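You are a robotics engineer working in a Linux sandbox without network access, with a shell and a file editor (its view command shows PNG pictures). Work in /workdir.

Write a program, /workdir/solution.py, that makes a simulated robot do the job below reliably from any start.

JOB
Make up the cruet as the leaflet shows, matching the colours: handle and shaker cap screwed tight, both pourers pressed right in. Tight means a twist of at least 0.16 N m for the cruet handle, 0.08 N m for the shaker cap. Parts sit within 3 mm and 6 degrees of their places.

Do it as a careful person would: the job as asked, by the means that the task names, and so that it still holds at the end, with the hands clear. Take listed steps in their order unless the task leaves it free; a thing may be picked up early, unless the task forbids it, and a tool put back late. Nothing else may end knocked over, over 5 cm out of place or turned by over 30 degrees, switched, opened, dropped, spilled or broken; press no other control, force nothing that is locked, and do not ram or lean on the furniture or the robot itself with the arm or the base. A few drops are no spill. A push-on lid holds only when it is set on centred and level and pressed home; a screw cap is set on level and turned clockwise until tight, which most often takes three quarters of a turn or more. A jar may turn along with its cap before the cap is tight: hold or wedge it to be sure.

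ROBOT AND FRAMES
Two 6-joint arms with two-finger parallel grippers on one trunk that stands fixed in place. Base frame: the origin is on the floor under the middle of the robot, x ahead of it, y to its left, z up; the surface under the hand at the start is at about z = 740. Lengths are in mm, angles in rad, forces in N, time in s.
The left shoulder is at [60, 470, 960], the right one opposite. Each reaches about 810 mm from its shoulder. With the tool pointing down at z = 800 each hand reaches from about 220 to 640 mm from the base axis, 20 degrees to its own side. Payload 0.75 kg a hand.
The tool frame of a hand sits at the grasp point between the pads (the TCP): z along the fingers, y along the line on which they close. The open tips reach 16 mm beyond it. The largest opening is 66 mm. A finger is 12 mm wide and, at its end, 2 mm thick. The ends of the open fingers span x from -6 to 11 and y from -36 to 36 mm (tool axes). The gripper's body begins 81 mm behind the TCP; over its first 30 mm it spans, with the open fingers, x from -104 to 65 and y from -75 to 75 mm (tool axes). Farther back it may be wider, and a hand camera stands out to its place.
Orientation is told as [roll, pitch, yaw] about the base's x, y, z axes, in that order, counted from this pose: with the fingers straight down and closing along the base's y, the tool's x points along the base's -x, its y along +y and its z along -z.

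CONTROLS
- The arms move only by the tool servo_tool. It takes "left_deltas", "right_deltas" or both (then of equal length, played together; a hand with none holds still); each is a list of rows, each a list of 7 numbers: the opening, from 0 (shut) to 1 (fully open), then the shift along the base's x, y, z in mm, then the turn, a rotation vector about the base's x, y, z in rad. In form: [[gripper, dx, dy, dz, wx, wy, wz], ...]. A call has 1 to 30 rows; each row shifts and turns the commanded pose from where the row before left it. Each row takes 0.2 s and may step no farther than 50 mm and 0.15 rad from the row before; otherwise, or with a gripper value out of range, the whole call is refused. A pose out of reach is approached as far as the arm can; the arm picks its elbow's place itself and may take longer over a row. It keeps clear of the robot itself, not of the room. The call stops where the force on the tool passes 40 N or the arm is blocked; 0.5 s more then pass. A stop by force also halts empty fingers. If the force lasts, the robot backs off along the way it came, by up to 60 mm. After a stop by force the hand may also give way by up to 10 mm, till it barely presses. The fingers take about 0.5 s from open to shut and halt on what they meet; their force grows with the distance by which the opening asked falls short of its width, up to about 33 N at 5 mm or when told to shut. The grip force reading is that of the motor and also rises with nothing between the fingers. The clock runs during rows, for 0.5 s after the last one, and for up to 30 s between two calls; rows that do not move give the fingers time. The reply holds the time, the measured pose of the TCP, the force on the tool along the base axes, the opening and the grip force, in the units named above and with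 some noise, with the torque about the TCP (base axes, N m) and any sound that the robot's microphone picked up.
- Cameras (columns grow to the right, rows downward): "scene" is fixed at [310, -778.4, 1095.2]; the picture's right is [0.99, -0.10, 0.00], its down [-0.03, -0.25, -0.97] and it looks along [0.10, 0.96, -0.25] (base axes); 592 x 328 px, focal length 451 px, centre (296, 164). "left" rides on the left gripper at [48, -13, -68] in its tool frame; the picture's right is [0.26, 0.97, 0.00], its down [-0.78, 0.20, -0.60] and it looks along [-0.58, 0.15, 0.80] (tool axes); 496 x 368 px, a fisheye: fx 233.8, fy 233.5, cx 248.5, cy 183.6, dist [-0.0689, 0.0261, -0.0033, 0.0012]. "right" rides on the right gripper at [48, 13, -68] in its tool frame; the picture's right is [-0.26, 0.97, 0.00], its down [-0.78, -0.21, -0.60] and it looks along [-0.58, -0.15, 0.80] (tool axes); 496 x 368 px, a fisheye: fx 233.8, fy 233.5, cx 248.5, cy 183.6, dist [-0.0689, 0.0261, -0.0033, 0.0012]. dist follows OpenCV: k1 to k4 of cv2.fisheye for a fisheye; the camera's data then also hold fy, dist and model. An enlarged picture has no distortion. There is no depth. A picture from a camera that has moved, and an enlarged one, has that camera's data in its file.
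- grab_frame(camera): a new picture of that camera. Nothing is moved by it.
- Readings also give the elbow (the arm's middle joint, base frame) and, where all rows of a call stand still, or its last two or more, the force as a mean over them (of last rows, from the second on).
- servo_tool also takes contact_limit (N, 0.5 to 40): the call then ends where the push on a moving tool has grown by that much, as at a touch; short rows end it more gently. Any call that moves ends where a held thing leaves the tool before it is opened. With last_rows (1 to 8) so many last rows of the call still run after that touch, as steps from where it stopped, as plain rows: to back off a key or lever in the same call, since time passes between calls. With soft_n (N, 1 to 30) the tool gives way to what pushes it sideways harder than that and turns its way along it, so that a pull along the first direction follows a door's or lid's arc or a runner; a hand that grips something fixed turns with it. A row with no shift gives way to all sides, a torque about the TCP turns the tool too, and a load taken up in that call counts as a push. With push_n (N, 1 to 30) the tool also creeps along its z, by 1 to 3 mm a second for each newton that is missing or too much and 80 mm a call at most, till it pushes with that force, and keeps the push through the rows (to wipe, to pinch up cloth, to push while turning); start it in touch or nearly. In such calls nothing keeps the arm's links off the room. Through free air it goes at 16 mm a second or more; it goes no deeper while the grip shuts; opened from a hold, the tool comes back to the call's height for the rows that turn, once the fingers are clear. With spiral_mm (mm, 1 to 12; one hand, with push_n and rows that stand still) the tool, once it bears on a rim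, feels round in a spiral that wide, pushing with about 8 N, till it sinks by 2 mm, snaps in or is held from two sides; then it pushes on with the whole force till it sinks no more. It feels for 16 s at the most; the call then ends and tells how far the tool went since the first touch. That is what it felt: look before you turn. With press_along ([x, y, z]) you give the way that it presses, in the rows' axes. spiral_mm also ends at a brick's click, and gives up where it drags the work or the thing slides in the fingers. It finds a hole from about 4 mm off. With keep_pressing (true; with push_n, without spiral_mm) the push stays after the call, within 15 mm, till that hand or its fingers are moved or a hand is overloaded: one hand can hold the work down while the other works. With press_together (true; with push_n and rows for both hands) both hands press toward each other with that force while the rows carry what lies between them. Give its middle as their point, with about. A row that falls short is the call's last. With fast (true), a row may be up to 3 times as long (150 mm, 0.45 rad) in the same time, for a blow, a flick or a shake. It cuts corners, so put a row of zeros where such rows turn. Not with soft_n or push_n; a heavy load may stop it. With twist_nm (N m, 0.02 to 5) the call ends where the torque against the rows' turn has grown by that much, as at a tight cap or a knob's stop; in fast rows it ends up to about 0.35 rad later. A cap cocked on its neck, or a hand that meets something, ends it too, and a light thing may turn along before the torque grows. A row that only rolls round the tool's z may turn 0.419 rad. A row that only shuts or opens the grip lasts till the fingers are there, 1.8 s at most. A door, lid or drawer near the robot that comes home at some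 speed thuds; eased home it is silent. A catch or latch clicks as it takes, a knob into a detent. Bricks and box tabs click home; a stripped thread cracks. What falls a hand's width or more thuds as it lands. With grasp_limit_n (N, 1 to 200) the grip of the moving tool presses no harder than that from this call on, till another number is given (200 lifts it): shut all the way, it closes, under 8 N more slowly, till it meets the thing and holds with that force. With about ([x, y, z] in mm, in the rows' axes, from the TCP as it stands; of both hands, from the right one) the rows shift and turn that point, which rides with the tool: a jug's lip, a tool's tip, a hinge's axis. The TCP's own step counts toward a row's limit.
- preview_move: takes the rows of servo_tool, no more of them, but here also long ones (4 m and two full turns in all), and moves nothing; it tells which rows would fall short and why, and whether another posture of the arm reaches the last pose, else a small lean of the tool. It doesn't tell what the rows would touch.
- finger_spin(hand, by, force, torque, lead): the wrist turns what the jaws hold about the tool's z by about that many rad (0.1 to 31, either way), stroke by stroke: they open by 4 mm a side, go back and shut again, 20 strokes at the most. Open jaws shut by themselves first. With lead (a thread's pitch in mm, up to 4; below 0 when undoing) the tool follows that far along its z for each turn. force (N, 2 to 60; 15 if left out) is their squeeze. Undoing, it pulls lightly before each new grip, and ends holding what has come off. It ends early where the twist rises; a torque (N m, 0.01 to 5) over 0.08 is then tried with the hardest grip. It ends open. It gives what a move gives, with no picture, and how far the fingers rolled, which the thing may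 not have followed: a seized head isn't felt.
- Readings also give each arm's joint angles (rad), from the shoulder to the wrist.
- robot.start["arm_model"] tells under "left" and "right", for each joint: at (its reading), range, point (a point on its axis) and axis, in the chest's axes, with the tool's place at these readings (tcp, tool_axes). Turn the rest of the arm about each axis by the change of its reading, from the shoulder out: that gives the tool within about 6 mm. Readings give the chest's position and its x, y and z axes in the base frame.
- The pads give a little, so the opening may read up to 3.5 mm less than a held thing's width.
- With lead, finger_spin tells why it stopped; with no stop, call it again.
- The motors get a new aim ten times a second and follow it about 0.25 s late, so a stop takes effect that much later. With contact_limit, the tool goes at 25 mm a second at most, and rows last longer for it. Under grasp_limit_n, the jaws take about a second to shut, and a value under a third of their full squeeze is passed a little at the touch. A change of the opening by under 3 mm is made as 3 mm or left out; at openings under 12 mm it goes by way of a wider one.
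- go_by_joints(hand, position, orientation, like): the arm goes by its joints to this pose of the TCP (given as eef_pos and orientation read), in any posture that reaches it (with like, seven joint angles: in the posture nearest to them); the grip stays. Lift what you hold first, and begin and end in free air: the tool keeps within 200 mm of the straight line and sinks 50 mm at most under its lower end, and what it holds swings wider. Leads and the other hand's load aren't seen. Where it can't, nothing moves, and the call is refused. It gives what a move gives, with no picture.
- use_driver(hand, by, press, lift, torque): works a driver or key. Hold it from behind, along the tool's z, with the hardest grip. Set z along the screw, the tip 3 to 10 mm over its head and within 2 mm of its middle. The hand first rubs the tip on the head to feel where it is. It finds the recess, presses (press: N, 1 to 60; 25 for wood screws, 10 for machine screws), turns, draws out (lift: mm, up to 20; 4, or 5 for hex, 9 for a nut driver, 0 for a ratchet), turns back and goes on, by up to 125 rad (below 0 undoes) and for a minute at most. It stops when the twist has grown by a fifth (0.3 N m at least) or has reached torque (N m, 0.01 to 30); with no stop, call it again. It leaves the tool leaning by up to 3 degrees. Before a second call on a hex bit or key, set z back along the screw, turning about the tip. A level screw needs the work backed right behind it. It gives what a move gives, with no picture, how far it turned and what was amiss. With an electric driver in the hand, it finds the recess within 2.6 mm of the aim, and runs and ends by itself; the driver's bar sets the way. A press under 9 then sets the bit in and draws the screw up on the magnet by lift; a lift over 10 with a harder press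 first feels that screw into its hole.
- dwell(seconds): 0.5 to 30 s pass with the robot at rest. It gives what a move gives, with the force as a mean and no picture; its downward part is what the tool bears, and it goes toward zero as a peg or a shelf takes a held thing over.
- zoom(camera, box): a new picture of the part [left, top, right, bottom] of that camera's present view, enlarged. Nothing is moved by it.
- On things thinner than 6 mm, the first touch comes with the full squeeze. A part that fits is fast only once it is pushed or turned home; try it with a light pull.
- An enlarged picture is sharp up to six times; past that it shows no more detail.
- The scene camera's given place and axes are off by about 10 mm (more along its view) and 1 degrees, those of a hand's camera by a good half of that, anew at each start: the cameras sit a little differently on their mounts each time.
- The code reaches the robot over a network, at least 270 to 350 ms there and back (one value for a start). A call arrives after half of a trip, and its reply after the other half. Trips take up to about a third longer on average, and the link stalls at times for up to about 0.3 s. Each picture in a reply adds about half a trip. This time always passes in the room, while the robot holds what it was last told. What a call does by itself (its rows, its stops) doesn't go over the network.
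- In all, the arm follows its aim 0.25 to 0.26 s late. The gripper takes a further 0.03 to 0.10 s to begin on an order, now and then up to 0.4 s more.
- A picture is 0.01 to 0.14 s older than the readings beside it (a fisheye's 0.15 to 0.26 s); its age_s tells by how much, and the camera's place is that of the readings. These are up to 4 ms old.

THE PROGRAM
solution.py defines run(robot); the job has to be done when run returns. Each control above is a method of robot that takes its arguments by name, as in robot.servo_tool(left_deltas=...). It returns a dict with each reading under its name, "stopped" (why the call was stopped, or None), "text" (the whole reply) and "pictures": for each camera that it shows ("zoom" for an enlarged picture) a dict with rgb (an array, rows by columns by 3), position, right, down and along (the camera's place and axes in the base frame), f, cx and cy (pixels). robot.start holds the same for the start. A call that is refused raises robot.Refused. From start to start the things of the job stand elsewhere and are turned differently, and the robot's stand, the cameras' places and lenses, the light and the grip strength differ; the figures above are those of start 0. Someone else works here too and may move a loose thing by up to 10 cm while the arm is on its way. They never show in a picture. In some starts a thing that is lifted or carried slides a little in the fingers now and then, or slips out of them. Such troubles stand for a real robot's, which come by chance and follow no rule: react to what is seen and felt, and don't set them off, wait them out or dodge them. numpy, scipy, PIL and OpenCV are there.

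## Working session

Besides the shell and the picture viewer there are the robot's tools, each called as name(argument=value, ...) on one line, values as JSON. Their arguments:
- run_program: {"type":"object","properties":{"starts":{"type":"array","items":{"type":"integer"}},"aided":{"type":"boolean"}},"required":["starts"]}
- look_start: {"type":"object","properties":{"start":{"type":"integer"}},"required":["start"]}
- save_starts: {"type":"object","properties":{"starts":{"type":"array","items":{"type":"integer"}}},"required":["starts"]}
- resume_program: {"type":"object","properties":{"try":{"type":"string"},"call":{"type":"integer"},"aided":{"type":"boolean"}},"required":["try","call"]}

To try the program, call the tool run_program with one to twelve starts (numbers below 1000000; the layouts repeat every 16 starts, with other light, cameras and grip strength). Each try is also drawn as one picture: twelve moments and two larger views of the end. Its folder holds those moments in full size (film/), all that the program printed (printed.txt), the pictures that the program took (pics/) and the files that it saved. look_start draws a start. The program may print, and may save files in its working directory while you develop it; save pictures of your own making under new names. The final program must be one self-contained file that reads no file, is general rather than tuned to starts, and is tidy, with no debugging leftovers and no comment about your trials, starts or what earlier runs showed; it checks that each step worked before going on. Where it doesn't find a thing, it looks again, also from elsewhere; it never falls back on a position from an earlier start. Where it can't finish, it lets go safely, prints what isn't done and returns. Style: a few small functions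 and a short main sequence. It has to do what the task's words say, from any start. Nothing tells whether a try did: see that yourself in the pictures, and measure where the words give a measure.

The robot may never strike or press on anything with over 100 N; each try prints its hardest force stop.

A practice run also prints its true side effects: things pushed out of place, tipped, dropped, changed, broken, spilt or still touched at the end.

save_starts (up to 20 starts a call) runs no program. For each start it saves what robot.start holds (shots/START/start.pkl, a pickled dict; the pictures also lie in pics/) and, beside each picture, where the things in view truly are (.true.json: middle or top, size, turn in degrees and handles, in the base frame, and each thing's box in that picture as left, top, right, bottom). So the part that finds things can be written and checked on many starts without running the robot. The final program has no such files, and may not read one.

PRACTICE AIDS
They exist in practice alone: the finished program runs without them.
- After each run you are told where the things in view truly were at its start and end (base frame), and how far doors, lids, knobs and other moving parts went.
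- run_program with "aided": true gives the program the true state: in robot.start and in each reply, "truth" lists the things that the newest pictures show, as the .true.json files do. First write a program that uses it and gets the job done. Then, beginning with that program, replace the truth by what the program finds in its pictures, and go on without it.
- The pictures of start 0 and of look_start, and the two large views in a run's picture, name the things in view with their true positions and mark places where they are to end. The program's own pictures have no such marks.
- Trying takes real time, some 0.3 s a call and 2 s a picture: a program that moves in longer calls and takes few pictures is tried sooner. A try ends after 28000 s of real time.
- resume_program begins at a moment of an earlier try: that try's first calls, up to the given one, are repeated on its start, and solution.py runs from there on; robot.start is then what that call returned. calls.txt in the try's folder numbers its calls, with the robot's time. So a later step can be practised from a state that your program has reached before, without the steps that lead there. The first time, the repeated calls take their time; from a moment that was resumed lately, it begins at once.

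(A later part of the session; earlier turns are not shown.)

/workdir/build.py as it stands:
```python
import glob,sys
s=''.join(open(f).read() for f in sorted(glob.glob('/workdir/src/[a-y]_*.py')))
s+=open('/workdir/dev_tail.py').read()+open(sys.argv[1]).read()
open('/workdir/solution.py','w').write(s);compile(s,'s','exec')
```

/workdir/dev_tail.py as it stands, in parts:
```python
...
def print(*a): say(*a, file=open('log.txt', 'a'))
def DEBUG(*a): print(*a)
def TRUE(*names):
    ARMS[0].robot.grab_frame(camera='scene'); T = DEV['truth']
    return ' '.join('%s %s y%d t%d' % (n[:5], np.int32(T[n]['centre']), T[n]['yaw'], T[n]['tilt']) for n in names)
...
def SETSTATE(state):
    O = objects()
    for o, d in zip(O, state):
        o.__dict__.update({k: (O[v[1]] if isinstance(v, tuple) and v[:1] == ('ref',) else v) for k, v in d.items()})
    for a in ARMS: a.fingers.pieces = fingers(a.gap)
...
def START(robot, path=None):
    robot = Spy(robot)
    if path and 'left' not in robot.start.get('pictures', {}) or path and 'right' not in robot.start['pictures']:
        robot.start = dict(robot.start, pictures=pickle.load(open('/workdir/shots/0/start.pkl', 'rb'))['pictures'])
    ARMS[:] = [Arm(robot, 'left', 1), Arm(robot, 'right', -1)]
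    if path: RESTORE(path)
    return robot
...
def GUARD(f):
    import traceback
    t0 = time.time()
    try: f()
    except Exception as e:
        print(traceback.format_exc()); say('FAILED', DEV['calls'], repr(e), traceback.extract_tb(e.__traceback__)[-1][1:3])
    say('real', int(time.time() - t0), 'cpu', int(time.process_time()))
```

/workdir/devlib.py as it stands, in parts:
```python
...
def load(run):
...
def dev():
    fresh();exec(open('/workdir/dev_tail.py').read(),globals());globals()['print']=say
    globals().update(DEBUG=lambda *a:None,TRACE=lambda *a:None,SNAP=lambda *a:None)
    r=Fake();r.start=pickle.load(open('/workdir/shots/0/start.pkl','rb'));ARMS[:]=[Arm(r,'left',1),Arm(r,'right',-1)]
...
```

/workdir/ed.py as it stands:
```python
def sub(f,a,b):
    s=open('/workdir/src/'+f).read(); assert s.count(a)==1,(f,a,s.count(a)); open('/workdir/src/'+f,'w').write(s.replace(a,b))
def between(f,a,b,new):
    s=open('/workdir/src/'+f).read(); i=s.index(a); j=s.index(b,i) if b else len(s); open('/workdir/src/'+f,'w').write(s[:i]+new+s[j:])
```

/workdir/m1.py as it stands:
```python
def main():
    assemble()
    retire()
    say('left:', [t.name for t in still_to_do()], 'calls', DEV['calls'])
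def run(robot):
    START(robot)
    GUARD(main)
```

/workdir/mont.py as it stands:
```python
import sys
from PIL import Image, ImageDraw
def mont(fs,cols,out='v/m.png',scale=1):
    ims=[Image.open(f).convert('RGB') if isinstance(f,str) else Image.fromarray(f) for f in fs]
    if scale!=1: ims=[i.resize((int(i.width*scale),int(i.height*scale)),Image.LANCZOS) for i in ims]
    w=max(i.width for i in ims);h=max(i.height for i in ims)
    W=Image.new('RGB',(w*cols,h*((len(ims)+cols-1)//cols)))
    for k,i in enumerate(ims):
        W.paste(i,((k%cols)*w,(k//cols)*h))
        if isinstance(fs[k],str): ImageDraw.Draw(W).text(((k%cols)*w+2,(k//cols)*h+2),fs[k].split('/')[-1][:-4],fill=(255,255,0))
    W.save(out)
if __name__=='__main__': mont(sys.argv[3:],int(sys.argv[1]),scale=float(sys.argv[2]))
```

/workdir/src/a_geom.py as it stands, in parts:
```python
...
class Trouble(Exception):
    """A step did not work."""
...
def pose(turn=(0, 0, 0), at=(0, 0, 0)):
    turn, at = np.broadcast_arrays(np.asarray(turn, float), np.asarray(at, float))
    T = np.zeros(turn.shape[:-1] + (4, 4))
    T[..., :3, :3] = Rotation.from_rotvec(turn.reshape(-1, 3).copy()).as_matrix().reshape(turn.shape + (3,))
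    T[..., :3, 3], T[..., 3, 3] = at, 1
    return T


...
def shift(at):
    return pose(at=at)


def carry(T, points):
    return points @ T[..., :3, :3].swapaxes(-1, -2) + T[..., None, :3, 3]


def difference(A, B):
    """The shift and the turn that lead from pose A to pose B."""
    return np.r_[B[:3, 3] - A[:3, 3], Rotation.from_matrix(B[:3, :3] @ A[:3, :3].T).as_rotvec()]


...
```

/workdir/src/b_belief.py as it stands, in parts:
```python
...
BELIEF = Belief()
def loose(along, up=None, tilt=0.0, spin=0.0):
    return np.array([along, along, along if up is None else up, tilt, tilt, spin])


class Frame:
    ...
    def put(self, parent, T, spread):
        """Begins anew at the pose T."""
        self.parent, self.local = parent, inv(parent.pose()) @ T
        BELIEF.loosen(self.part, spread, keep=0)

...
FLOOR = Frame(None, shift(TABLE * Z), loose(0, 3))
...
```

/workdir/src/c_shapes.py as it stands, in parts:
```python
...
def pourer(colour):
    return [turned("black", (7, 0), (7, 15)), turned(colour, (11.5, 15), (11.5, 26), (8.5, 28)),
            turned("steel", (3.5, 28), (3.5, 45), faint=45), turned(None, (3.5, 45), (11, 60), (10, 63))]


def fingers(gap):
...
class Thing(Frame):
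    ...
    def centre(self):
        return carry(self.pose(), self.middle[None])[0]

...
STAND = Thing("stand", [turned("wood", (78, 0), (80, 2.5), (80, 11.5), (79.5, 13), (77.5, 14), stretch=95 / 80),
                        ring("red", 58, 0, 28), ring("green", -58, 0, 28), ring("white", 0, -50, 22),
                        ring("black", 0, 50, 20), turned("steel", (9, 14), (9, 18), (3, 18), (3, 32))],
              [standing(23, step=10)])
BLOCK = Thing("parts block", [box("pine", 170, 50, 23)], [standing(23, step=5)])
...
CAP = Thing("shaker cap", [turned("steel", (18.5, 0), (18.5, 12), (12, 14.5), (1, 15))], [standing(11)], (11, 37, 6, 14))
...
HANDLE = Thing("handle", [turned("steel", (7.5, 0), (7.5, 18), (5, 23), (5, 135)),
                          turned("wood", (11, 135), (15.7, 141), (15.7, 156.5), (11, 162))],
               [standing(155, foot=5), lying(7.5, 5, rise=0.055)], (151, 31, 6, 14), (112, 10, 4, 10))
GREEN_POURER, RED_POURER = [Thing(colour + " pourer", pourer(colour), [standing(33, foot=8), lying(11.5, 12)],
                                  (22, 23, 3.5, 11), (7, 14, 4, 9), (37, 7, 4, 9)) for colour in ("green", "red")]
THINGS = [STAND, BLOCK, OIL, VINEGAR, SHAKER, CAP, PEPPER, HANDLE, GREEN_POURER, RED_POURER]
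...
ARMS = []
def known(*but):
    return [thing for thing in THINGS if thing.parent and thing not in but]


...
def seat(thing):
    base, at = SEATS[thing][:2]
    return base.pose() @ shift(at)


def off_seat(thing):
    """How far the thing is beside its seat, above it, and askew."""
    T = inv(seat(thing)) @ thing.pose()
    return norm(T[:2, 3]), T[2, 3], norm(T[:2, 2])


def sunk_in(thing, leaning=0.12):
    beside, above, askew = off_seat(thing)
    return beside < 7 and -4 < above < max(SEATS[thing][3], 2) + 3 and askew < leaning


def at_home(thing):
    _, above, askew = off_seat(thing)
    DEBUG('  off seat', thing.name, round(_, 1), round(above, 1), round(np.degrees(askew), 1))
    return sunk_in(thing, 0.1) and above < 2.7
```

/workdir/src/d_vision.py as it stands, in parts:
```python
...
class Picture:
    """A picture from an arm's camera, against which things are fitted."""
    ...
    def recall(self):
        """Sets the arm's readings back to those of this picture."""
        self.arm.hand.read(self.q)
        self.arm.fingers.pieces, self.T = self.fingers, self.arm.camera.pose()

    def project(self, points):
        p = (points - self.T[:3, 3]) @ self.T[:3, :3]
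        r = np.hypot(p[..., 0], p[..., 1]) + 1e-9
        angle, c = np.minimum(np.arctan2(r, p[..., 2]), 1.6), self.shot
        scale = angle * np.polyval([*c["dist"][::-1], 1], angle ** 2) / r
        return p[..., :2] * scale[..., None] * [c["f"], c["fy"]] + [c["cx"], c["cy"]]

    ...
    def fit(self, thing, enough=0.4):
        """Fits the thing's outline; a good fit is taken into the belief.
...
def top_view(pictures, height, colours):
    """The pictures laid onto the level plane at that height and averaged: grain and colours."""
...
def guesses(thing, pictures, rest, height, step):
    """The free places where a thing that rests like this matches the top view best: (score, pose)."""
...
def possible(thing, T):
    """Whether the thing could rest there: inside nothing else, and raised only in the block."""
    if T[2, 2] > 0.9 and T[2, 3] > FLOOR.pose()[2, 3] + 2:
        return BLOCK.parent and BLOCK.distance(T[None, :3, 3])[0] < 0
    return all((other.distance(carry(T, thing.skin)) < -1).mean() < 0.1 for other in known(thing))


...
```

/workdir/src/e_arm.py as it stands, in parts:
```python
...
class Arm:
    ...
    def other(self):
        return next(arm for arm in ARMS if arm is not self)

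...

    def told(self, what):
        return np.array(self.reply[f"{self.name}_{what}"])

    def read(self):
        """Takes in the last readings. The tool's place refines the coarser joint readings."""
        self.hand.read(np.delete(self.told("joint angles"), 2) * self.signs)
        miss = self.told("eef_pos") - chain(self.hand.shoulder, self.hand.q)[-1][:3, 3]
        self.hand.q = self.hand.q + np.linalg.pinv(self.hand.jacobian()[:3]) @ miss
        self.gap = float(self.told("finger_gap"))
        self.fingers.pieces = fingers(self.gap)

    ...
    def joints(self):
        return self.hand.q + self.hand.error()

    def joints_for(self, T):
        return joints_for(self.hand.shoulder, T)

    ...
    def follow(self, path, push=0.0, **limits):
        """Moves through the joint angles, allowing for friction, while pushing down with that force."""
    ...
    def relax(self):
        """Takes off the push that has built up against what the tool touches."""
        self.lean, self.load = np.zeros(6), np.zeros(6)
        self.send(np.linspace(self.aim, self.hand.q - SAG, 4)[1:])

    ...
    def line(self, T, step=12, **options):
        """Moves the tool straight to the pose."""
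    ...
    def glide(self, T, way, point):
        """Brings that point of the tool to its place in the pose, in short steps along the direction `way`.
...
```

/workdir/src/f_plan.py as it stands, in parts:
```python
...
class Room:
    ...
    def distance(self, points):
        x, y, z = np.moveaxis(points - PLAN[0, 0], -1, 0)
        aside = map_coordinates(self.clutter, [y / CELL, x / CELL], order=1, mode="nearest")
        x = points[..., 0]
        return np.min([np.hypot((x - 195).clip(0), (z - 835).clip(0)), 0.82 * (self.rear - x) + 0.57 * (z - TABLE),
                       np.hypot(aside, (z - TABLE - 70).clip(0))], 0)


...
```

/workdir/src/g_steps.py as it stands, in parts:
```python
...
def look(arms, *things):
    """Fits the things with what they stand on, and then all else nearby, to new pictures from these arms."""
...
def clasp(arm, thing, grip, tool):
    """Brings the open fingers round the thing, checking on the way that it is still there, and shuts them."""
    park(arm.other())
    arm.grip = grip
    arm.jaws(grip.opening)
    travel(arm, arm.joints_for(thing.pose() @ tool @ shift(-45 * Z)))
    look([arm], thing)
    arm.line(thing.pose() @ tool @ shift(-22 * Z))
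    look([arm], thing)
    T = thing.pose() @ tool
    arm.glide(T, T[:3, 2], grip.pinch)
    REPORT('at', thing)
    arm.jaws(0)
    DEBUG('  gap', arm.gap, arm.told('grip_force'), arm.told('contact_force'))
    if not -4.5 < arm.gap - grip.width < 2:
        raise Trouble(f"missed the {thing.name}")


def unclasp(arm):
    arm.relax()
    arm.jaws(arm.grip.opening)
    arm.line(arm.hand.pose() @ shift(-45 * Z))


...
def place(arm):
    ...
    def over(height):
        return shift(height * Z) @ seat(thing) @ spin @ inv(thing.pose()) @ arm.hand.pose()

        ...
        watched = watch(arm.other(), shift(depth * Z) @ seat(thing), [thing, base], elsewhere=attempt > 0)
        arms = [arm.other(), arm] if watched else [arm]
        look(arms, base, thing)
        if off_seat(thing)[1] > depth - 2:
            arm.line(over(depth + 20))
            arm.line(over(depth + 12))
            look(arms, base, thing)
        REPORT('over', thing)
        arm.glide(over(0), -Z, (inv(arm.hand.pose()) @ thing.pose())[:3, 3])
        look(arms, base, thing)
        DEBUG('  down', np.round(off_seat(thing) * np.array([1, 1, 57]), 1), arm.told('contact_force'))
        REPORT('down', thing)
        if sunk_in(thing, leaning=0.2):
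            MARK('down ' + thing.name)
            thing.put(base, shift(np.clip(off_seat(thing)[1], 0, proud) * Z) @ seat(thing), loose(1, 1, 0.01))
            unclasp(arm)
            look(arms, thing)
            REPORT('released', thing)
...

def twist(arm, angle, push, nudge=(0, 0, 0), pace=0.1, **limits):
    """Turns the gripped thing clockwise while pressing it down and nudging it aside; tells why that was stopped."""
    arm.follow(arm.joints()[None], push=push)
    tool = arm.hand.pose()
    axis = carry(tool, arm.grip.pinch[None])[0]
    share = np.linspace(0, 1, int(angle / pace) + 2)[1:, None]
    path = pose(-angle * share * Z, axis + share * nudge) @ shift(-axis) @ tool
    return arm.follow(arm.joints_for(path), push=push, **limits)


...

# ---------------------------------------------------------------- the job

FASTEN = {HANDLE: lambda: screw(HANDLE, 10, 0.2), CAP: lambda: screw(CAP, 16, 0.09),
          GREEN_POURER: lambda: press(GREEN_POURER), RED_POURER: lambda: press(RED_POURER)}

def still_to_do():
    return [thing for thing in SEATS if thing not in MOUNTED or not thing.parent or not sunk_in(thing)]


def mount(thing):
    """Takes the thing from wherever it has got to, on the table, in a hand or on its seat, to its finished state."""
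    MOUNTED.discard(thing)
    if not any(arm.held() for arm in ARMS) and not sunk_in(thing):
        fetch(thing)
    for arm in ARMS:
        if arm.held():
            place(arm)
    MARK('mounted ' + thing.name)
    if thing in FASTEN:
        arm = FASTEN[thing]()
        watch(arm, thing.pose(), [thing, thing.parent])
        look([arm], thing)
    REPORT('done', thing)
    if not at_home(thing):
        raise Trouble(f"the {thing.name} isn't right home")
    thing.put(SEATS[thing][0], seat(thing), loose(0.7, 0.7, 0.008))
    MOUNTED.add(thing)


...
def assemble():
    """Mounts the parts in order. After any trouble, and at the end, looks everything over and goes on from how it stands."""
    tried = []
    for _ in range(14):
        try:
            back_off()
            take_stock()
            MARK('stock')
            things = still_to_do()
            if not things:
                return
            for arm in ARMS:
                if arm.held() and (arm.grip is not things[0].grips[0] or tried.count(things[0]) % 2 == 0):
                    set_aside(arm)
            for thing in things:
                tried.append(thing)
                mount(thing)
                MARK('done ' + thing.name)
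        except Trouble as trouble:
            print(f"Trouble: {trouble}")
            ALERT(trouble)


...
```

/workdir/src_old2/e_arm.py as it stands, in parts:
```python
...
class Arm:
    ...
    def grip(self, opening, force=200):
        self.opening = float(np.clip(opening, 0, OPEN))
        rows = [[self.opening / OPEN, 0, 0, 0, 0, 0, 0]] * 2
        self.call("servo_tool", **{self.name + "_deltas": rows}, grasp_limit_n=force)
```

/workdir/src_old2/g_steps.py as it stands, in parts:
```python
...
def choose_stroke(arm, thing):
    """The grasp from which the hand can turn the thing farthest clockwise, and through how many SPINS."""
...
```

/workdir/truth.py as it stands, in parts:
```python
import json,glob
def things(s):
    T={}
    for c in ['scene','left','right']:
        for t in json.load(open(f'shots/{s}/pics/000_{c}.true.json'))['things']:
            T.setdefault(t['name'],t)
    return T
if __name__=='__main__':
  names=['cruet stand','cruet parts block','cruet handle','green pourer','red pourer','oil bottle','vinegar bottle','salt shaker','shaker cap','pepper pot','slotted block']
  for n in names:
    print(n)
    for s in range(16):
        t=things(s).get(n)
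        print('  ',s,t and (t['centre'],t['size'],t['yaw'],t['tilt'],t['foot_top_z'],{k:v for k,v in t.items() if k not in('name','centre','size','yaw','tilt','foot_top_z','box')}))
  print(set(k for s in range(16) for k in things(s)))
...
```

```bash
cd /workdir && ls runs/032_start63/snap0[0-9][0-9].pkl; cat > t28.py <<'E'
exec(open('devlib.py').read())
dev()
state,shots,things,T=pickle.load(open('runs/032_start63/snap032.pkl','rb'))
print(T['red pourer'])
SETSTATE(state)
pics=[]
for k,q,shot in shots:
    ARMS[k].hand.read(q);ARMS[k].fingers.pieces=fingers(66);pics.append(Picture(ARMS[k],shot))
ims=[]
c=np.array(T['red pourer']['centre'])
for p in pics:
    u=p.project(c[None])[0]
    if 40<u[0]<456 and 40<u[1]<328:
        x,y=u.astype(int);ims.append(cv2.resize(p.shot['rgb'][y-40:y+40,x-40:x+40],None,fx=4,fy=4,interpolation=cv2.INTER_CUBIC))
while len(ims)%4: ims.append(0*ims[0])
cv2.imwrite('v/m.png',np.vstack([np.hstack(ims[i:i+4]) for i in range(0,len(ims),4)])[...,::-1])
E
python3 t28.py
```

```text
runs/032_start63/snap032.pkl
runs/032_start63/snap061.pkl
runs/032_start63/snap090.pkl
{'name': 'red pourer', 'centre': [610.0, -74.0, 751.0], 'size': [23.0, 23.0, 62.0], 'yaw': -105.0, 'tilt': 90, 'foot_top_z': [738.0, 765.0]}
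```

View /workdir/v/m.png

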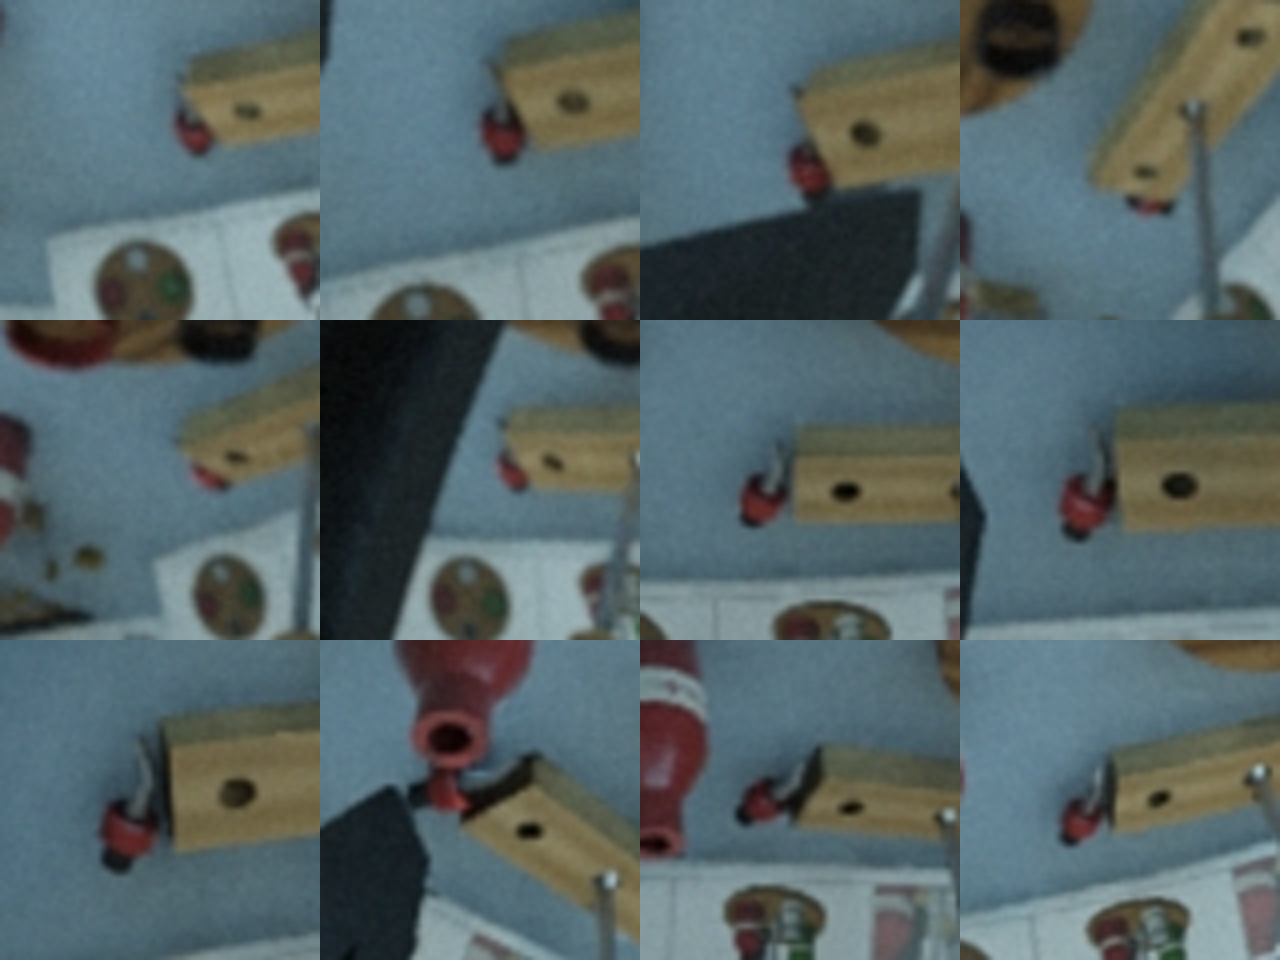

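```bash
cd /workdir && cat > t28.py <<'E'
exec(open('devlib.py').read())
dev()
for n in ('032','061','090'):
    state,_,T,_=pickle.load(open('runs/032_start63/mark090.pkl','rb'))
    _,shots,things,T=pickle.load(open(f'runs/032_start63/snap{n}.pkl','rb'))
    SETSTATE(state)
    pics=[]
    for k,q,shot in shots:
        ARMS[k].hand.read(q);ARMS[k].fingers.pieces=fingers(66);pics.append(Picture(ARMS[k],shot))
    t=RED_POURER
    for rest in t.rests:
        for s,P in guesses(t,pics,*rest)[:5]:
            x,c=BELIEF.x.copy(),BELIEF.cov.copy()
            t.put(FLOOR,P,loose(5,.6,.03,3/t.size));h=t.pose()[:3,2];c0=t.centre()
            qs=[]
            for p in sorted(pics,key=lambda p:norm(p.T[:3,3]-t.centre())):
                p.recall();q=p.fit(t);qs.append('-' if q is None else '%.2f'%q)
            print(n,round(s,3),c0.round(),np.degrees(np.arctan2(h[1],h[0])).round(),*qs)
            BELIEF.x,BELIEF.cov=x,c
E
python3 t28.py
```

```text
032 0.015 [ 164. -180.  745.] 180.0 - - 0.33 - - 0.16 - - - - 0.09 -
032 0.014 [ 164. -214.  745.] 180.0 - 0.29 - - - - - - - - 0.13 -
032 0.014 [ 164. -244.  745.] 180.0 - 0.28 - - - - - - - - 0.32 -
032 0.013 [ 164. -122.  745.] 180.0 - - 0.46 - - - 0.06 0.08 - 0.14 0.20 -
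032 0.013 [ 164. -258.  745.] 180.0 - 0.32 - - - - - - - - 0.27 -
061 0.017 [ 192. -384.  745.] 0.0 - - 0.20 0.17 - - - 0.30 - - 0.47 0.14
061 0.015 [ 196. -234.  745.] 0.0 - 0.21 0.30 - - - - 0.20 - - 0.23 0.16
061 0.015 [ 194. -314.  745.] 0.0 - - 0.24 0.10 - - - 0.19 - - 0.41 0.13
061 0.015 [ 194. -330.  745.] 0.0 - - 0.22 0.16 - - - 0.27 - - 0.46 0.06
061 0.015 [ 194. -280.  745.] 0.0 - 0.28 0.20 - - - - 0.21 - - 0.37 0.11
090 0.015 [ 196. -278.  745.] -12.0 - - 0.31 - - - 0.28 - - 0.61 0.33 0.17
090 0.015 [ 196. -298.  745.] 0.0 - - 0.30 - - - 0.30 - - - 0.31 0.14
090 0.015 [ 192. -328.  745.] 0.0 - - 0.18 - - - 0.58 - - - 0.31 0.17
090 0.015 [ 194. -340.  745.] 0.0 - - 0.25 - - - 0.53 - - - 0.33 0.20
090 0.015 [ 623. -368.  745.] 84.0 0.36 0.18 0.13 0.20 0.21 0.17 0.13 0.16 - - 0.28 -
```

```bash
cd /workdir && cat > t28.py <<'E'
exec(open('devlib.py').read())
dev()
state,_,T,_=pickle.load(open('runs/032_start63/mark090.pkl','rb'))
_,shots,things,T=pickle.load(open(f'runs/032_start63/snap090.pkl','rb'))
SETSTATE(state)
pics=[]
for k,q,shot in shots:
    ARMS[k].hand.read(q);ARMS[k].fingers.pieces=fingers(66);pics.append(Picture(ARMS[k],shot))
t=RED_POURER
old=possible
possible=lambda *a:True
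for rest in t.rests:
    for s,P in guesses(t,pics,*rest)[:4]:
        x,c=BELIEF.x.copy(),BELIEF.cov.copy()
        ok=old(t,P),[round(float((o.distance(carry(P,t.skin))<-1).mean()),2) for o in (BLOCK,)]
        t.put(FLOOR,P,loose(5,.6,.03,3/t.size));h=t.pose()[:3,2];c0=t.centre()
        qs=[]
        for p in sorted(pics,key=lambda p:norm(p.T[:3,3]-t.centre())):
            p.recall();q=p.fit(t);qs.append('-' if q is None else '%.2f'%q)
        print(ok,round(s,3),c0.round(),np.degrees(np.arctan2(h[1],h[0])).round(),*qs)
        BELIEF.x,BELIEF.cov=x,c
m=top_view(pics,FLOOR.pose()[2,3]+14.5,['red','black'])
im=np.dstack([m[...,2],norm(m[...,:2],axis=2),m[...,3]])
cv2.imwrite('v/m.png',cv2.resize(np.uint8(255*im.clip(0,1)),None,fx=3,fy=3,interpolation=cv2.INTER_NEAREST)[::-1,:,::-1])
E
python3 t28.py
```

```text
(np.False_, [0.0]) 0.041 [396.  26. 773.] 0.0 - 0.31 0.20 0.28 - 0.17 0.24 - 0.31 0.29 0.44 0.29
(np.False_, [0.0]) 0.033 [ 416. -188.  773.] 0.0 - - - - - - - - - - - -
(np.False_, [0.0]) 0.021 [498.  28. 773.] 0.0 0.28 0.26 0.23 0.23 0.28 0.30 0.32 - - 0.23 0.22 0.29
(np.False_, [0.0]) 0.017 [198.  76. 773.] 0.0 - 0.24 0.14 - 0.10 0.14 - 0.12 - 0.13 - 0.10
(False, [0.1]) 0.031 [625. -74. 745.] 156.0 0.50 0.45 0.57 0.73 0.40 0.63 0.66 0.62 0.38 0.51 0.49 0.58
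(False, [0.0]) 0.019 [477. -43. 745.] 132.0 0.45 0.53 0.43 0.43 0.12 0.45 0.28 - 0.13 0.60 - 0.56
(False, [0.0]) 0.019 [489.  14. 745.] -108.0 0.17 0.22 0.33 - 0.43 0.20 - - 0.32 - 0.35 0.25
(False, [0.0]) 0.018 [ 528. -180.  745.] 12.0 0.21 0.34 0.31 0.15 - 0.46 0.27 - - - 0.47 0.39
```

View /workdir/v/m.png

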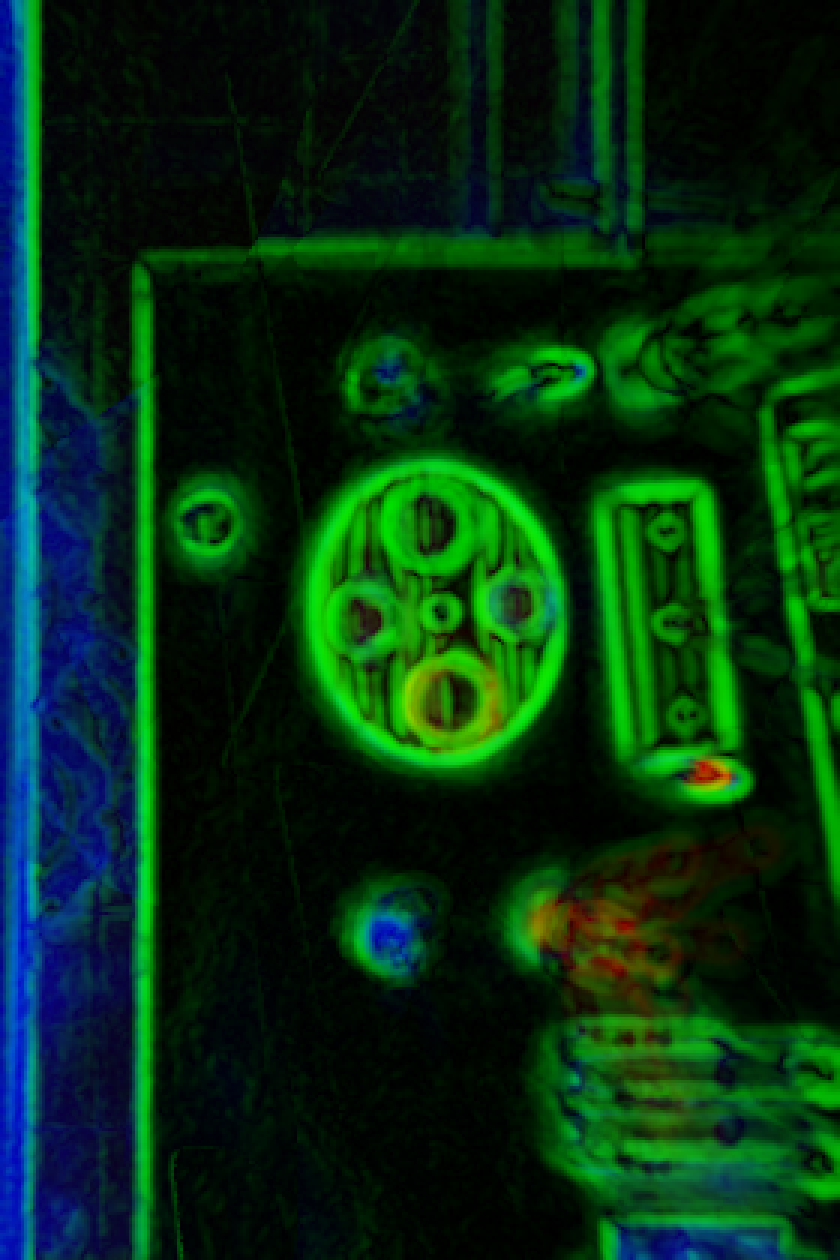

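```bash
cd /workdir && cat runs/032_*/trace.txt | grep " inf " | tr -d '[]' | python3 -c "
import sys,numpy as np
A=np.array([[float(x) for x in l.split()[2:3]+l.split()[4:7]] for l in sys.stdin])
s=A[:,0];a=np.linalg.norm(A[:,1:],axis=1)
print(len(s),np.histogram(s,[0,8,10,12,14,16,18,20,22,24,26,28,32,50]))
print(np.histogram(a,[0,1,2,3,4,5,6,8,10,20]))
print(A[(s<15)].round(1))
"
```

```text
502 (array([  3,   0,   1,   0,   2,  25,  60, 123, 135,  46,  41,  59,   7]), array([ 0,  8, 10, 12, 14, 16, 18, 20, 22, 24, 26, 28, 32, 50]))
(array([136, 175, 121,  44,  15,   8,   2,   0,   1]), array([ 0,  1,  2,  3,  4,  5,  6,  8, 10, 20]))
[[ 6.1 -0.5  0.5  0. ]
 [ 7.2 -0.9 -0.9  0. ]
 [10.5  0.7  6.7  2.2]
 [ 7.6  0.1 -0.7  0. ]]
```

```bash
cd /workdir && for k in "shaker cap" "handle" "salt shaker" "pepper pot" "oil bottle"; do echo -n "$k: "; for r in runs/032_*; do echo -n "$(grep "off seat $k" $r/log.txt | tail -1 | awk '{print $(NF-2)"/"$(NF-1)"/"$NF}') "; done; echo; done; for r in runs/032_*; do echo -n "$r "; awk '/MARK mounted shaker cap/{p=1} p&&/stroke/{printf "%s%s/%s ", substr($2,1,1),$3,$5}' $r/log.txt; echo; done; for r in runs/032_*; do echo -n "$r "; awk '/MARK mounted handle/{p=1} /MARK done handle/{p=0} p&&/stroke/{printf "%s%s/%s ", substr($2,1,1),$3,$5} p&&/wound/{print $0}' $r/log.txt | sed 's/\.0\//\//g' | rev | cut -c1-120 | rev;  done
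```

```text
shaker cap: 0.0/0.4/0.4 0.3/0.3/0.3 0.1/0.7/0.2 0.2/0.7/0.3 0.4/-0.1/0.1 0.2/0.2/0.2 0.2/2.1/0.3 0.3/0.6/0.3 0.1/0.3/0.2 0.5/-0.1/0.4 0.1/0.1/0.0 0.2/0.5/0.6 
handle: 0.3/-0.2/0.1 1.0/0.2/0.2 1.0/-0.0/0.3 0.1/-0.1/0.1 4.4/-0.3/1.5 1.1/0.0/0.2 1.9/-0.3/0.6 1.1/-0.1/0.3 0.8/-1.2/0.3 1.2/0.6/0.4 0.5/-0.0/0.1 1.0/0.1/0.3 
salt shaker: 0.9/-0.7/0.2 0.7/-0.4/0.2 0.6/-0.3/0.1 1.1/-0.7/0.2 0.8/-0.2/0.2 0.6/-0.1/0.2 0.6/-0.6/0.3 1.1/-0.3/0.2 1.2/-0.5/0.0 0.7/-0.4/0.0 1.0/-1.1/0.1 0.8/0.4/0.1 
pepper pot: 0.8/-0.4/0.2 1.0/0.1/0.2 0.8/0.2/0.1 0.4/-0.0/0.1 0.5/0.1/0.2 1.5/-0.0/1.2 1.0/-0.2/0.3 1.1/-0.1/0.5 0.5/0.4/0.1 1.3/0.1/0.5 0.2/-0.0/0.4 0.7/-0.0/0.5 
oil bottle: 2.3/-1.4/2.3 1.2/-0.5/0.3 1.1/0.4/0.3 0.8/-0.1/0.3 0.5/-0.4/0.4 1.0/-0.4/0.5 1.5/-0.4/0.4 0.5/-0.5/0.3 0.3/0.1/0.0 1.2/-0.5/0.4 0.7/-0.4/0.3 0.7/-0.2/0.2 
runs/032_start48 l-20.0/60 l30.0/80 l-15.0/60 l30.0/80 l-25.0/80 l30.0/80 l-25.0/80 l-25.0/80 
runs/032_start49 l-10.0/40 l-25.0/80 l-25.0/80 l-25.0/80 l-25.0/80 l-25.0/80 l-25.0/80 l-25.0/80 l-25.0/80 
runs/032_start50 l-15.0/50 l30.0/80 l30.0/80 l30.0/80 l30.0/80 l30.0/80 l30.0/80 l30.0/80 
runs/032_start51 l-25.0/70 l-25.0/80 l30.0/100 l30.0/100 l30.0/100 l30.0/100 l30.0/100 
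runs/032_start52 l-20.0/60 l30.0/100 l30.0/100 l30.0/100 l30.0/100 l30.0/100 l-25.0/80 l-25.0/80 l-25.0/80 l-25.0/80 
runs/032_start55 l-10.0/40 l-25.0/80 l-25.0/80 l-25.0/80 l-25.0/80 l-25.0/80 l-25.0/80 l-25.0/80 
runs/032_start56 l-20.0/60 l-25.0/80 l-25.0/80 l-25.0/80 l-25.0/80 
runs/032_start58 l-10.0/40 l-25.0/80 l-25.0/80 l-25.0/80 l-25.0/80 l-25.0/80 l-25.0/80 l-25.0/80 l-25.0/80 l30.0/100 l30.0/100 l30.0/100 l30.0/100 l30.0/100 
runs/032_start60 r-25.0/80 r-25.0/80 r-25.0/80 r-25.0/80 r-25.0/80 r-25.0/80 r-25.0/80 r-25.0/80 r-25.0/80 r-25.0/80 r-25.0/80 r-25.0/80 r-25.0/80 
runs/032_start61 l-10.0/40 l-25.0/80 l-25.0/80 l-25.0/80 l-25.0/80 l-25.0/80 l-25.0/80 l-25.0/80 l-25.0/80 l-25.0/80 
runs/032_start62 l-10.0/40 l-25.0/80 l-25.0/80 l-25.0/80 l-25.0/80 l-25.0/80 l-25.0/80 l-25.0/80 
runs/032_start63 l-20.0/60 l-15.0/60 l-15.0/60 l-15.0/60 l-15.0/60 l30.0/80 l30.0/80 l30.0/80 l-25.0/80 l-25.0/80 l-25.0/80 
runs/032_start48 runs/032_start49 runs/032_start50 runs/032_start51 runs/032_start52 runs/032_start55 runs/032_start56 runs/032_start58 runs/032_start60 runs/032_start61 runs/032_start62 runs/032_start63 bash: rev: command not found
bash: rev: command not found
bash: rev: command not found
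bash: rev: command not found
bash: rev: command not found
bash: rev: command not found
bash: rev: command not found
bash: rev: command not found
bash: rev: command not found
bash: rev: command not found
bash: rev: command not found
bash: rev: command not found
bash: rev: command not found
bash: rev: command not found
bash: rev: command not found
bash: rev: command not found
bash: rev: command not found
bash: rev: command not found
bash: rev: command not found
bash: rev: command not found
bash: rev: command not found
bash: rev: command not found
bash: rev: command not found
bash: rev: command not found
```

```bash
cd /workdir && rm -rf src_old5 && cp -r src src_old5 && python3 - <<'E'
from ed import *
sub('d_vision.py','''    return all((other.distance(carry(T, thing.skin)) < -1).mean() < 0.1 for other in known(thing))''',
'''    points = carry(T, np.vstack([piece.spots for piece in thing.pieces]))
    return all((other.distance(points) < -2).mean() < 0.1 for other in known(thing))''')
sub('c_shapes.py','(7, 14, 4, 9), (37, 7, 4, 9))','(5, 14, 4, 9), (38.5, 7, 4, 9))')
between('c_shapes.py','def at_home(thing):',None,'''def at_home(thing, slack):
    _, above, askew = off_seat(thing)
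    DEBUG('  off seat', thing.name, round(_, 1), round(above, 1), round(np.degrees(askew), 1))
    return sunk_in(thing, 0.1) and above < slack
''')
sub('g_steps.py','''    arm.line(thing.pose() @ tool @ shift(-22 * Z))
    look([arm], thing)
    T = thing.pose() @ tool
    arm.glide(T, T[:3, 2], grip.pinch)
''','''    for _ in range(3):
        arm.line(thing.pose() @ tool @ shift(-22 * Z))
        look([arm], thing)
        T = thing.pose() @ tool
        if arm.glide(T, T[:3, 2], grip.pinch) < 3.5:
            break
        DEBUG('  blocked')
        arm.relax()
''')
sub('g_steps.py','''        arm.glide(over(0), -Z, (inv(arm.hand.pose()) @ thing.pose())[:3, 3])
''','''        foot = (inv(arm.hand.pose()) @ thing.pose())[:3, 3]
        if arm.glide(over(depth + 1), -Z, foot) < 1:
            arm.glide(over(0), -Z, foot)
''')
between('g_steps.py','def twist(arm','# ---------------------------------------------------------------- the job','''def twist(arm, angle, push, home, pace=0.1, **limits):
    """Turns the gripped thing clockwise while pressing it down; tells why that was stopped.

    The push keeps what it sits on from turning along; a nudge toward its home keeps the stand from wandering."""
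    arm.follow(arm.joints()[None], push=push)
    tool, nudge = arm.hand.pose(), np.clip(0.4 * (home - STAND.centre()), -4, 4) * [1, 1, 0]
    axis = carry(tool, arm.grip.pinch[None])[0]
    share = np.linspace(0, 1, int(angle / pace) + 2)[1:, None]
    path = pose(-angle * share * Z, axis + share * nudge) @ shift(-axis) @ tool
    return arm.follow(arm.joints_for(path), push=push, **limits)


def screw_handle(handle):
    """Turns the handle stroke by stroke until a new stroke meets the torque at once, then winds it a little more."""
    home = STAND.centre()
    for _ in range(26):
        arm, tool, angle = choose_stroke(handle)
        clasp(arm, handle, handle.grips[0], tool)
        before = arm.hand.pose()
        stopped = twist(arm, angle, 10, home, twist_nm=0.2)
        tight = "torque" in str(stopped) and norm(difference(before, arm.hand.pose())[3:]) < 0.35
        DEBUG('  twisted', np.degrees(difference(before, arm.hand.pose())[5]).round(), arm.told('contact_force'), arm.told('ft_torque'))
        if tight:
            twist(arm, 0.3, 12, STAND.centre(), pace=0.04)
            DEBUG('  wound', arm.told('contact_force'), arm.told('ft_torque'))
        unclasp(arm)
        if tight:
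            return arm
    raise Trouble("the handle doesn't get tight")


def screw_cap(cap):
    """Runs the cap well past the end of its thread under a light push, then winds it on under ever firmer ones.

    The shaker slips at about 0.011 N m for each newton of push, and the fingers slide when it gets too firm."""
    home, turned, pushes = STAND.centre(), 0, [9, 11, 13, 15, 17]
    for _ in range(30):
        arm, tool, angle = choose_stroke(cap)
        clasp(arm, cap, cap.grips[0], tool)
        push, angle = (7, angle) if turned < 10.5 else (pushes.pop(0), min(angle, 0.9))
        DEBUG('  before', (carry(arm.hand.pose(), arm.grip.pinch[None])[0] - cap.pose()[:3, 3]).round(1), TRUE('shaker cap', 'salt shaker'))
        if not twist(arm, angle, push, home):
            turned += angle
        DEBUG('  twisted', push, (carry(arm.hand.pose(), arm.grip.pinch[None])[0] - cap.pose()[:3, 3]).round(1), TRUE('shaker cap', 'salt shaker'), arm.told('contact_force'), arm.told('ft_torque'))
        unclasp(arm)
        if not pushes:
            return arm
    raise Trouble("the shaker cap doesn't get tight")


def press(pourer):
    """Pushes the pourer straight down, harder and harder, till it has snapped in, and once more with a fresh grip."""
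    snaps = []
    while len(snaps) < 3 and not any(snaps[:-1]):
        arm, tool, _ = choose_stroke(pourer)
        clasp(arm, pourer, pourer.grips[0], tool)
        snaps.append(False)
        for push in range(12, 49, 4):
            stopped = arm.follow(arm.joints()[None], push=push)
            snaps[-1] |= "snap" in arm.reply["text"]
            DEBUG('   push', push, (carry(arm.hand.pose(), arm.grip.pinch[None])[0] - seat(pourer)[:3, 3]).round(1), arm.told('contact_force'), TRUE(pourer.name))
            if stopped or norm(arm.told("contact_force")) > (28 if any(snaps) else 33):
                break
        DEBUG('  pressed', push, snaps, arm.told('contact_force'))
        unclasp(arm)
        pourer.put(pourer.parent, shift((0.5 if any(snaps) else 3) * Z) @ seat(pourer), loose(0.5, 2, 0.01))
    return arm


''')
between('g_steps.py','FASTEN = {','def still_to_do','''FASTEN = {HANDLE: screw_handle, CAP: screw_cap, GREEN_POURER: press, RED_POURER: press}


''')
sub('g_steps.py','def mount(thing):','def mount(thing, tries):')
sub('g_steps.py','FASTEN[thing]()','FASTEN[thing](thing)')
sub('g_steps.py','if not at_home(thing):','if not at_home(thing, 1.3 if thing in FASTEN and tries < 2 else 2.7):')
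sub('g_steps.py','''                tried.append(thing)
                mount(thing)
''','''                tried.append(thing)
                mount(thing, tried.count(thing) - 1)
''')
E
cat > m2.py <<'E'
PATH='/workdir/runs/032_start60/mark772.pkl'
def main():
    for t in (CAP, GREEN_POURER):
        mount(t, 0)
def run(robot):
    START(robot, PATH)
    GUARD(main)
E
python3 build.py m2.py
```

```text
(no output)
```

resume_program(try="032_start60", call=772, aided=true)

```text
start 60: the program ran to its end; ended at 2127 s after 360 calls; force stops 0; side effects: none; picture: runs/036_start60/film.png
truly, at the start (base frame, mm): cruet stand middle [367.0, 4.0, 756.0], turned 1.0 degrees; oil bottle middle [567.0, 143.0, 793.0], turned -3.0 degrees; vinegar bottle middle [416.0, -243.0, 793.0], turned 3.0 degrees; salt shaker middle [470.0, 128.0, 767.0], turned -90.0 degrees; pepper pot middle [332.0, -169.0, 769.0], turned 45.0 degrees; cruet handle middle [579.0, -60.0, 826.0], turned 77.0 degrees; green pourer middle [546.0, 70.0, 751.0], turned 68.0 degrees; red pourer middle [401.0, -129.0, 751.0], turned -144.0 degrees; shaker cap middle [261.0, 173.0, 747.0], turned 105.0 degrees; burner bar middle [533.0, -308.0, 775.0], turned -90.0 degrees; burner bar middle [533.0, -342.0, 775.0], turned -90.0 degrees; burner bar middle [533.0, -376.0, 775.0], turned -90.0 degrees; slotted block middle [533.0, -342.0, 751.0], turned -90.0 degrees; thumb nut middle [648.0, -325.0, 747.0], turned 90.0 degrees; thumb nut middle [648.0, -385.0, 747.0], turned 90.0 degrees; cruet parts block middle [579.0, -60.0, 751.0], turned -103.0 degrees
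truly, at the end (base frame, mm): cruet stand middle [355.0, -9.0, 756.0], turned 5.0 degrees; oil bottle middle [297.0, -15.0, 807.0], turned 33.0 degrees; vinegar bottle middle [413.0, -4.0, 807.0], turned -172.0 degrees; salt shaker middle [359.0, -58.0, 781.0], turned -66.0 degrees; pepper pot middle [352.0, 40.0, 783.0], turned 75.0 degrees; cruet handle middle [355.0, -9.0, 839.0], turned 81.0 degrees; green pourer middle [297.0, -15.0, 876.0], turned 124.0 degrees; red pourer middle [414.0, -4.0, 876.0], turned -155.0 degrees; shaker cap middle [359.0, -58.0, 808.0], turned -41.0 degrees; cruet parts block middle [579.0, -62.0, 751.0], turned -103.0 degrees; burner bar middle [533.0, -308.0, 775.0], turned -90.0 degrees; burner bar middle [533.0, -342.0, 775.0], turned -90.0 degrees; slotted block middle [533.0, -342.0, 751.0], turned -90.0 degrees; burner bar middle [533.0, -376.0, 775.0], turned -90.0 degrees; cruet leaflet middle [747.0, -69.0, 873.0], turned -92.0 degrees; thumb nut middle [648.0, -325.0, 747.0], turned 90.0 degrees
real 756 cpu 36
```

```bash
cd /workdir && grep -E "before|twisted|push|pressed|off seat|STOP|!!|blocked" runs/036_start60/log.txt | cut -c1-200
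```

```text
  before [ 0.  -0.4  9.6] shake [361 -54 811] y132 t0 salt  [361 -54 781] y-72 t0
  twisted 7 [-1.  -2.8  9.4] shake [361 -57 811] y52 t3 salt  [361 -56 782] y-74 t3 [4.7 4.7 1.1] [0.03 0.01 0.04]
  before [-0.5  0.9 10. ] shake [361 -54 810] y51 t0 salt  [361 -54 781] y-74 t0
  twisted 7 [-0.5 -2.7  8.9] shake [360 -58 810] y-26 t2 salt  [360 -57 781] y-76 t2 [5.2 5.5 1.1] [ 0.22 -0.16  0.01]
  before [-1.8  0.1  9.2] shake [360 -56 810] y-25 t0 salt  [360 -56 781] y-75 t0
  twisted 7 [-2.  -2.5  8.8] shake [359 -59 810] y-107 t3 salt  [360 -57 782] y-76 t3 [4.3 7.6 1.5] [ 0.06 -0.06  0.06]
  before [-0.3 -0.  10.2] shake [360 -56 809] y-107 t1 salt  [360 -55 781] y-76 t1
  twisted 7 [-1.3 -2.5 10. ] shake [360 -58 809] y173 t2 salt  [360 -57 782] y-77 t2 [4.4 4.8 2.8] [-0.04  0.03  0.05]
  before [-1.5 -1.   8.8] shake [359 -57 809] y173 t3 salt  [360 -56 782] y-77 t3
  twisted 7 [-2.2 -2.4  8.2] shake [360 -58 809] y93 t2 salt  [360 -57 782] y-80 t2 [4.6 5.5 0.2] [-0.02  0.08  0.06]
  before [-0.6  0.4 11.2] shake [361 -56 808] y93 t0 salt  [361 -56 781] y-80 t0
  twisted 7 [-0.9 -1.3 10.8] shake [360 -58 808] y13 t2 salt  [360 -57 781] y-78 t2 [5.1 5.3 2.8] [-0.06  0.    0.04]
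  before [-1.5 -0.7 10. ] shake [359 -57 808] y13 t2 salt  [360 -56 781] y-78 t2
  twisted 7 [-0.8 -2.8  9.6] shake [359 -59 809] y-68 t4 salt  [360 -58 782] y-111 t4 [5.8 5.8 1.2] [-0.01 -0.03  0.09]
  before [-0.5  0.4 10.7] shake [360 -55 808] y-68 t0 salt  [360 -55 781] y-111 t0
  twisted 7 [-1.1 -2.6 10.2] shake [359 -58 808] y-143 t2 salt  [360 -57 781] y-179 t2 [5.3 5.8 3.6] [-0.08  0.03  0.1 ]
  before [-1.   0.  11.3] shake [360 -56 808] y-143 t1 salt  [361 -56 781] y-179 t1
  twisted 9 [ 0.5 -0.6 11. ] shake [361 -58 808] y165 t2 salt  [361 -57 781] y132 t2 [5.9 6.8 4.2] [ 0.06 -0.07  0.17]
  before [-0.4  0.4 10.6] shake [361 -56 808] y165 t1 salt  [360 -56 781] y132 t1
  twisted 11 [ 0.6 -2.4  8.1] shake [361 -59 808] y115 t2 salt  [361 -58 782] y85 t2 [6.4 6.8 5. ] [ 0.05 -0.06  0.15]
  before [-0.7  0.1 10.7] shake [360 -57 808] y116 t1 salt  [360 -57 781] y86 t1
  twisted 13 [ 0.3 -4.4  7.9] shake [360 -60 809] y70 t4 salt  [360 -58 782] y45 t4 [7.8 8.4 5.1] [ 0.06 -0.11  0.23]
  before [-0.6 -0.  10.1] shake [359 -56 808] y70 t1 salt  [360 -56 781] y45 t1
  twisted 15 [ 0.6 -6.9  4. ] shake [360 -62 809] y14 t6 salt  [360 -59 782] y-11 t6 [6.7 7.7 4.6] [ 0.08 -0.05  0.19]
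  before [-1.4  0.5  9.9] shake [359 -57 808] y13 t1 salt  [359 -56 781] y-12 t1
  twisted 17 [-0.4 -8.5  0.7] shake [359 -64 809] y-41 t8 salt  [360 -60 783] y-66 t8 [5.6 7.1 6.1] [ 0.06 -0.03  0.2 ]
  off seat shaker cap 0.0 0.4 0.3
   push 12 [-0.3 -1.4 21. ] [ 0.7 -0.3 12.2] green [298 -12 876] y122 t0
   push 16 [-0.5 -1.6 20.8] [-0.1 -0.9 15.2] green [298 -13 876] y122 t0
   push 20 [-0.7 -2.  20.6] [-0.6 -0.5 18.3] green [298 -13 876] y122 t1
   push 24 [-0.7 -2.2 20.5] [ 2.8  4.4 22.8] green [297 -13 876] y122 t1
   push 28 [-1.1 -3.  18.6] [ 3.2  5.2 24.9] green [297 -14 876] y122 t1
   push 32 [-1.2 -3.5 18.4] [ 0.5  1.9 29.5] green [297 -14 876] y122 t1
   push 36 [-1.5 -4.  18.4] [ 2.   2.7 33.8] green [297 -15 876] y122 t1
  pressed 36 [False] [ 2.   2.7 33.8]
   push 12 [-0.9 -2.2 22.2] [ 1.4  2.4 14.4] green [297 -14 876] y122 t0
   push 16 [-0.9 -2.4 22.1] [ 1.6  2.1 18.2] green [297 -14 876] y122 t0
   push 20 [-1.  -2.6 22.1] [-0.1 -0.4 20.1] green [297 -14 876] y122 t0
   push 24 [-0.9 -3.1 21.7] [ 0.7  2.6 23.5] green [297 -15 876] y123 t1
   push 28 [-1.6 -4.5 17.9] [ 0.8  3.1 24.9] green [297 -15 876] y123 t1
   push 32 [-1.7 -4.6 17.8] [ 2.9  6.5 27.8] green [297 -15 876] y123 t1
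   push 36 [-1.7 -4.8 17.7] [ 1.1  3.1 31.6] green [297 -15 876] y123 t1
   push 40 [-1.7 -5.1 17.6] [ 3.3  4.4 36.2] green [297 -16 876] y123 t1
  pressed 40 [False, False] [ 3.3  4.4 36.2]
   push 12 [-0.7 -1.9 22. ] [-0.1 -1.  11.5] green [297 -15 876] y123 t1
   push 16 [-1.  -2.5 21.8] [-0.4 -2.4 15.5] green [296 -15 876] y123 t1
   push 20 [-0.8 -2.4 21.6] [ 3.4  6.2 20.7] green [296 -15 876] y123 t1
   push 24 [-1.4 -3.2 21.1] [ 0.2  1.6 21.1] green [296 -16 876] y124 t1
   push 28 [-1.9 -4.3 19.3] [ 2.7  6.7 23.3] green [295 -16 876] y124 t1
   push 32 [-2.  -4.6 19. ] [ 4.6  8.3 27.9] green [295 -17 876] y124 t2
   push 36 [-2.  -5.2 18.4] [ 4.3  6.7 31.5] green [295 -17 876] y124 t2
   push 40 [-2.1 -5.3 18.3] [ 1.8  5.5 34.8] green [295 -17 876] y124 t2
  pressed 40 [False, False, False] [ 1.8  5.5 34.8]
  off seat green pourer 0.5 0.4 0.2
```

```bash
cd /workdir && python3 - <<'E'
from ed import *
between('g_steps.py','def screw_cap(cap):','def press(pourer)','''def screw_cap(cap):
    """Runs the cap well past the end of its thread under a light push, then winds it on under ever firmer ones.

    The shaker bears about 0.011 N m for each newton of push; the push is raised until the fingers slide."""
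    home, turned, push = STAND.centre(), 0, 7
    for _ in range(30):
        arm, tool, angle = choose_stroke(cap)
        clasp(arm, cap, cap.grips[0], tool)
        before = arm.pinch()
        if turned > 10.5:
            push, angle = push + 2, min(angle, 0.9)
        if not twist(arm, angle, push, home):
            turned += angle
        slid = (before - arm.pinch())[2]
        DEBUG('  twisted', push, (before - cap.pose()[:3, 3]).round(1), (arm.pinch() - before).round(1), TRUE('shaker cap', 'salt shaker'), arm.told('contact_force'), arm.told('ft_torque'))
        unclasp(arm)
        if push > 16 or push > 12 and slid > 3:
            return arm
    raise Trouble("the shaker cap doesn't get tight")


''')
sub('g_steps.py','''    tool, nudge = arm.hand.pose(), np.clip(0.4 * (home - STAND.centre()), -4, 4) * [1, 1, 0]
    axis = carry(tool, arm.grip.pinch[None])[0]
    share = np.linspace(0, 1, int(angle / pace) + 2)[1:, None]
    path = pose(-angle * share * Z, axis + share * nudge) @ shift(-axis) @ tool
''','''    nudge = np.clip(0.4 * (home - STAND.centre()), -4, 4) * [1, 1, 0]
    share = np.linspace(0, 1, int(angle / pace) + 2)[1:, None]
    path = pose(-angle * share * Z, arm.pinch() + share * nudge) @ shift(-arm.pinch()) @ arm.hand.pose()
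''')
sub('g_steps.py',"(carry(arm.hand.pose(), arm.grip.pinch[None])[0] - seat(pourer)[:3, 3])","(arm.pinch() - seat(pourer)[:3, 3])")
sub('e_arm.py','''    def told(self, what):''','''    def pinch(self):
        return carry(self.hand.pose(), self.grip.pinch[None])[0]

    def told(self, what):''')
E
sed -i 's/^def TRUE(\*names):/def TRUE(*names):\n    if not DEV["truth"]: return ""/' dev_tail.py; python3 build.py m1.py
```

```text
(no output)
```

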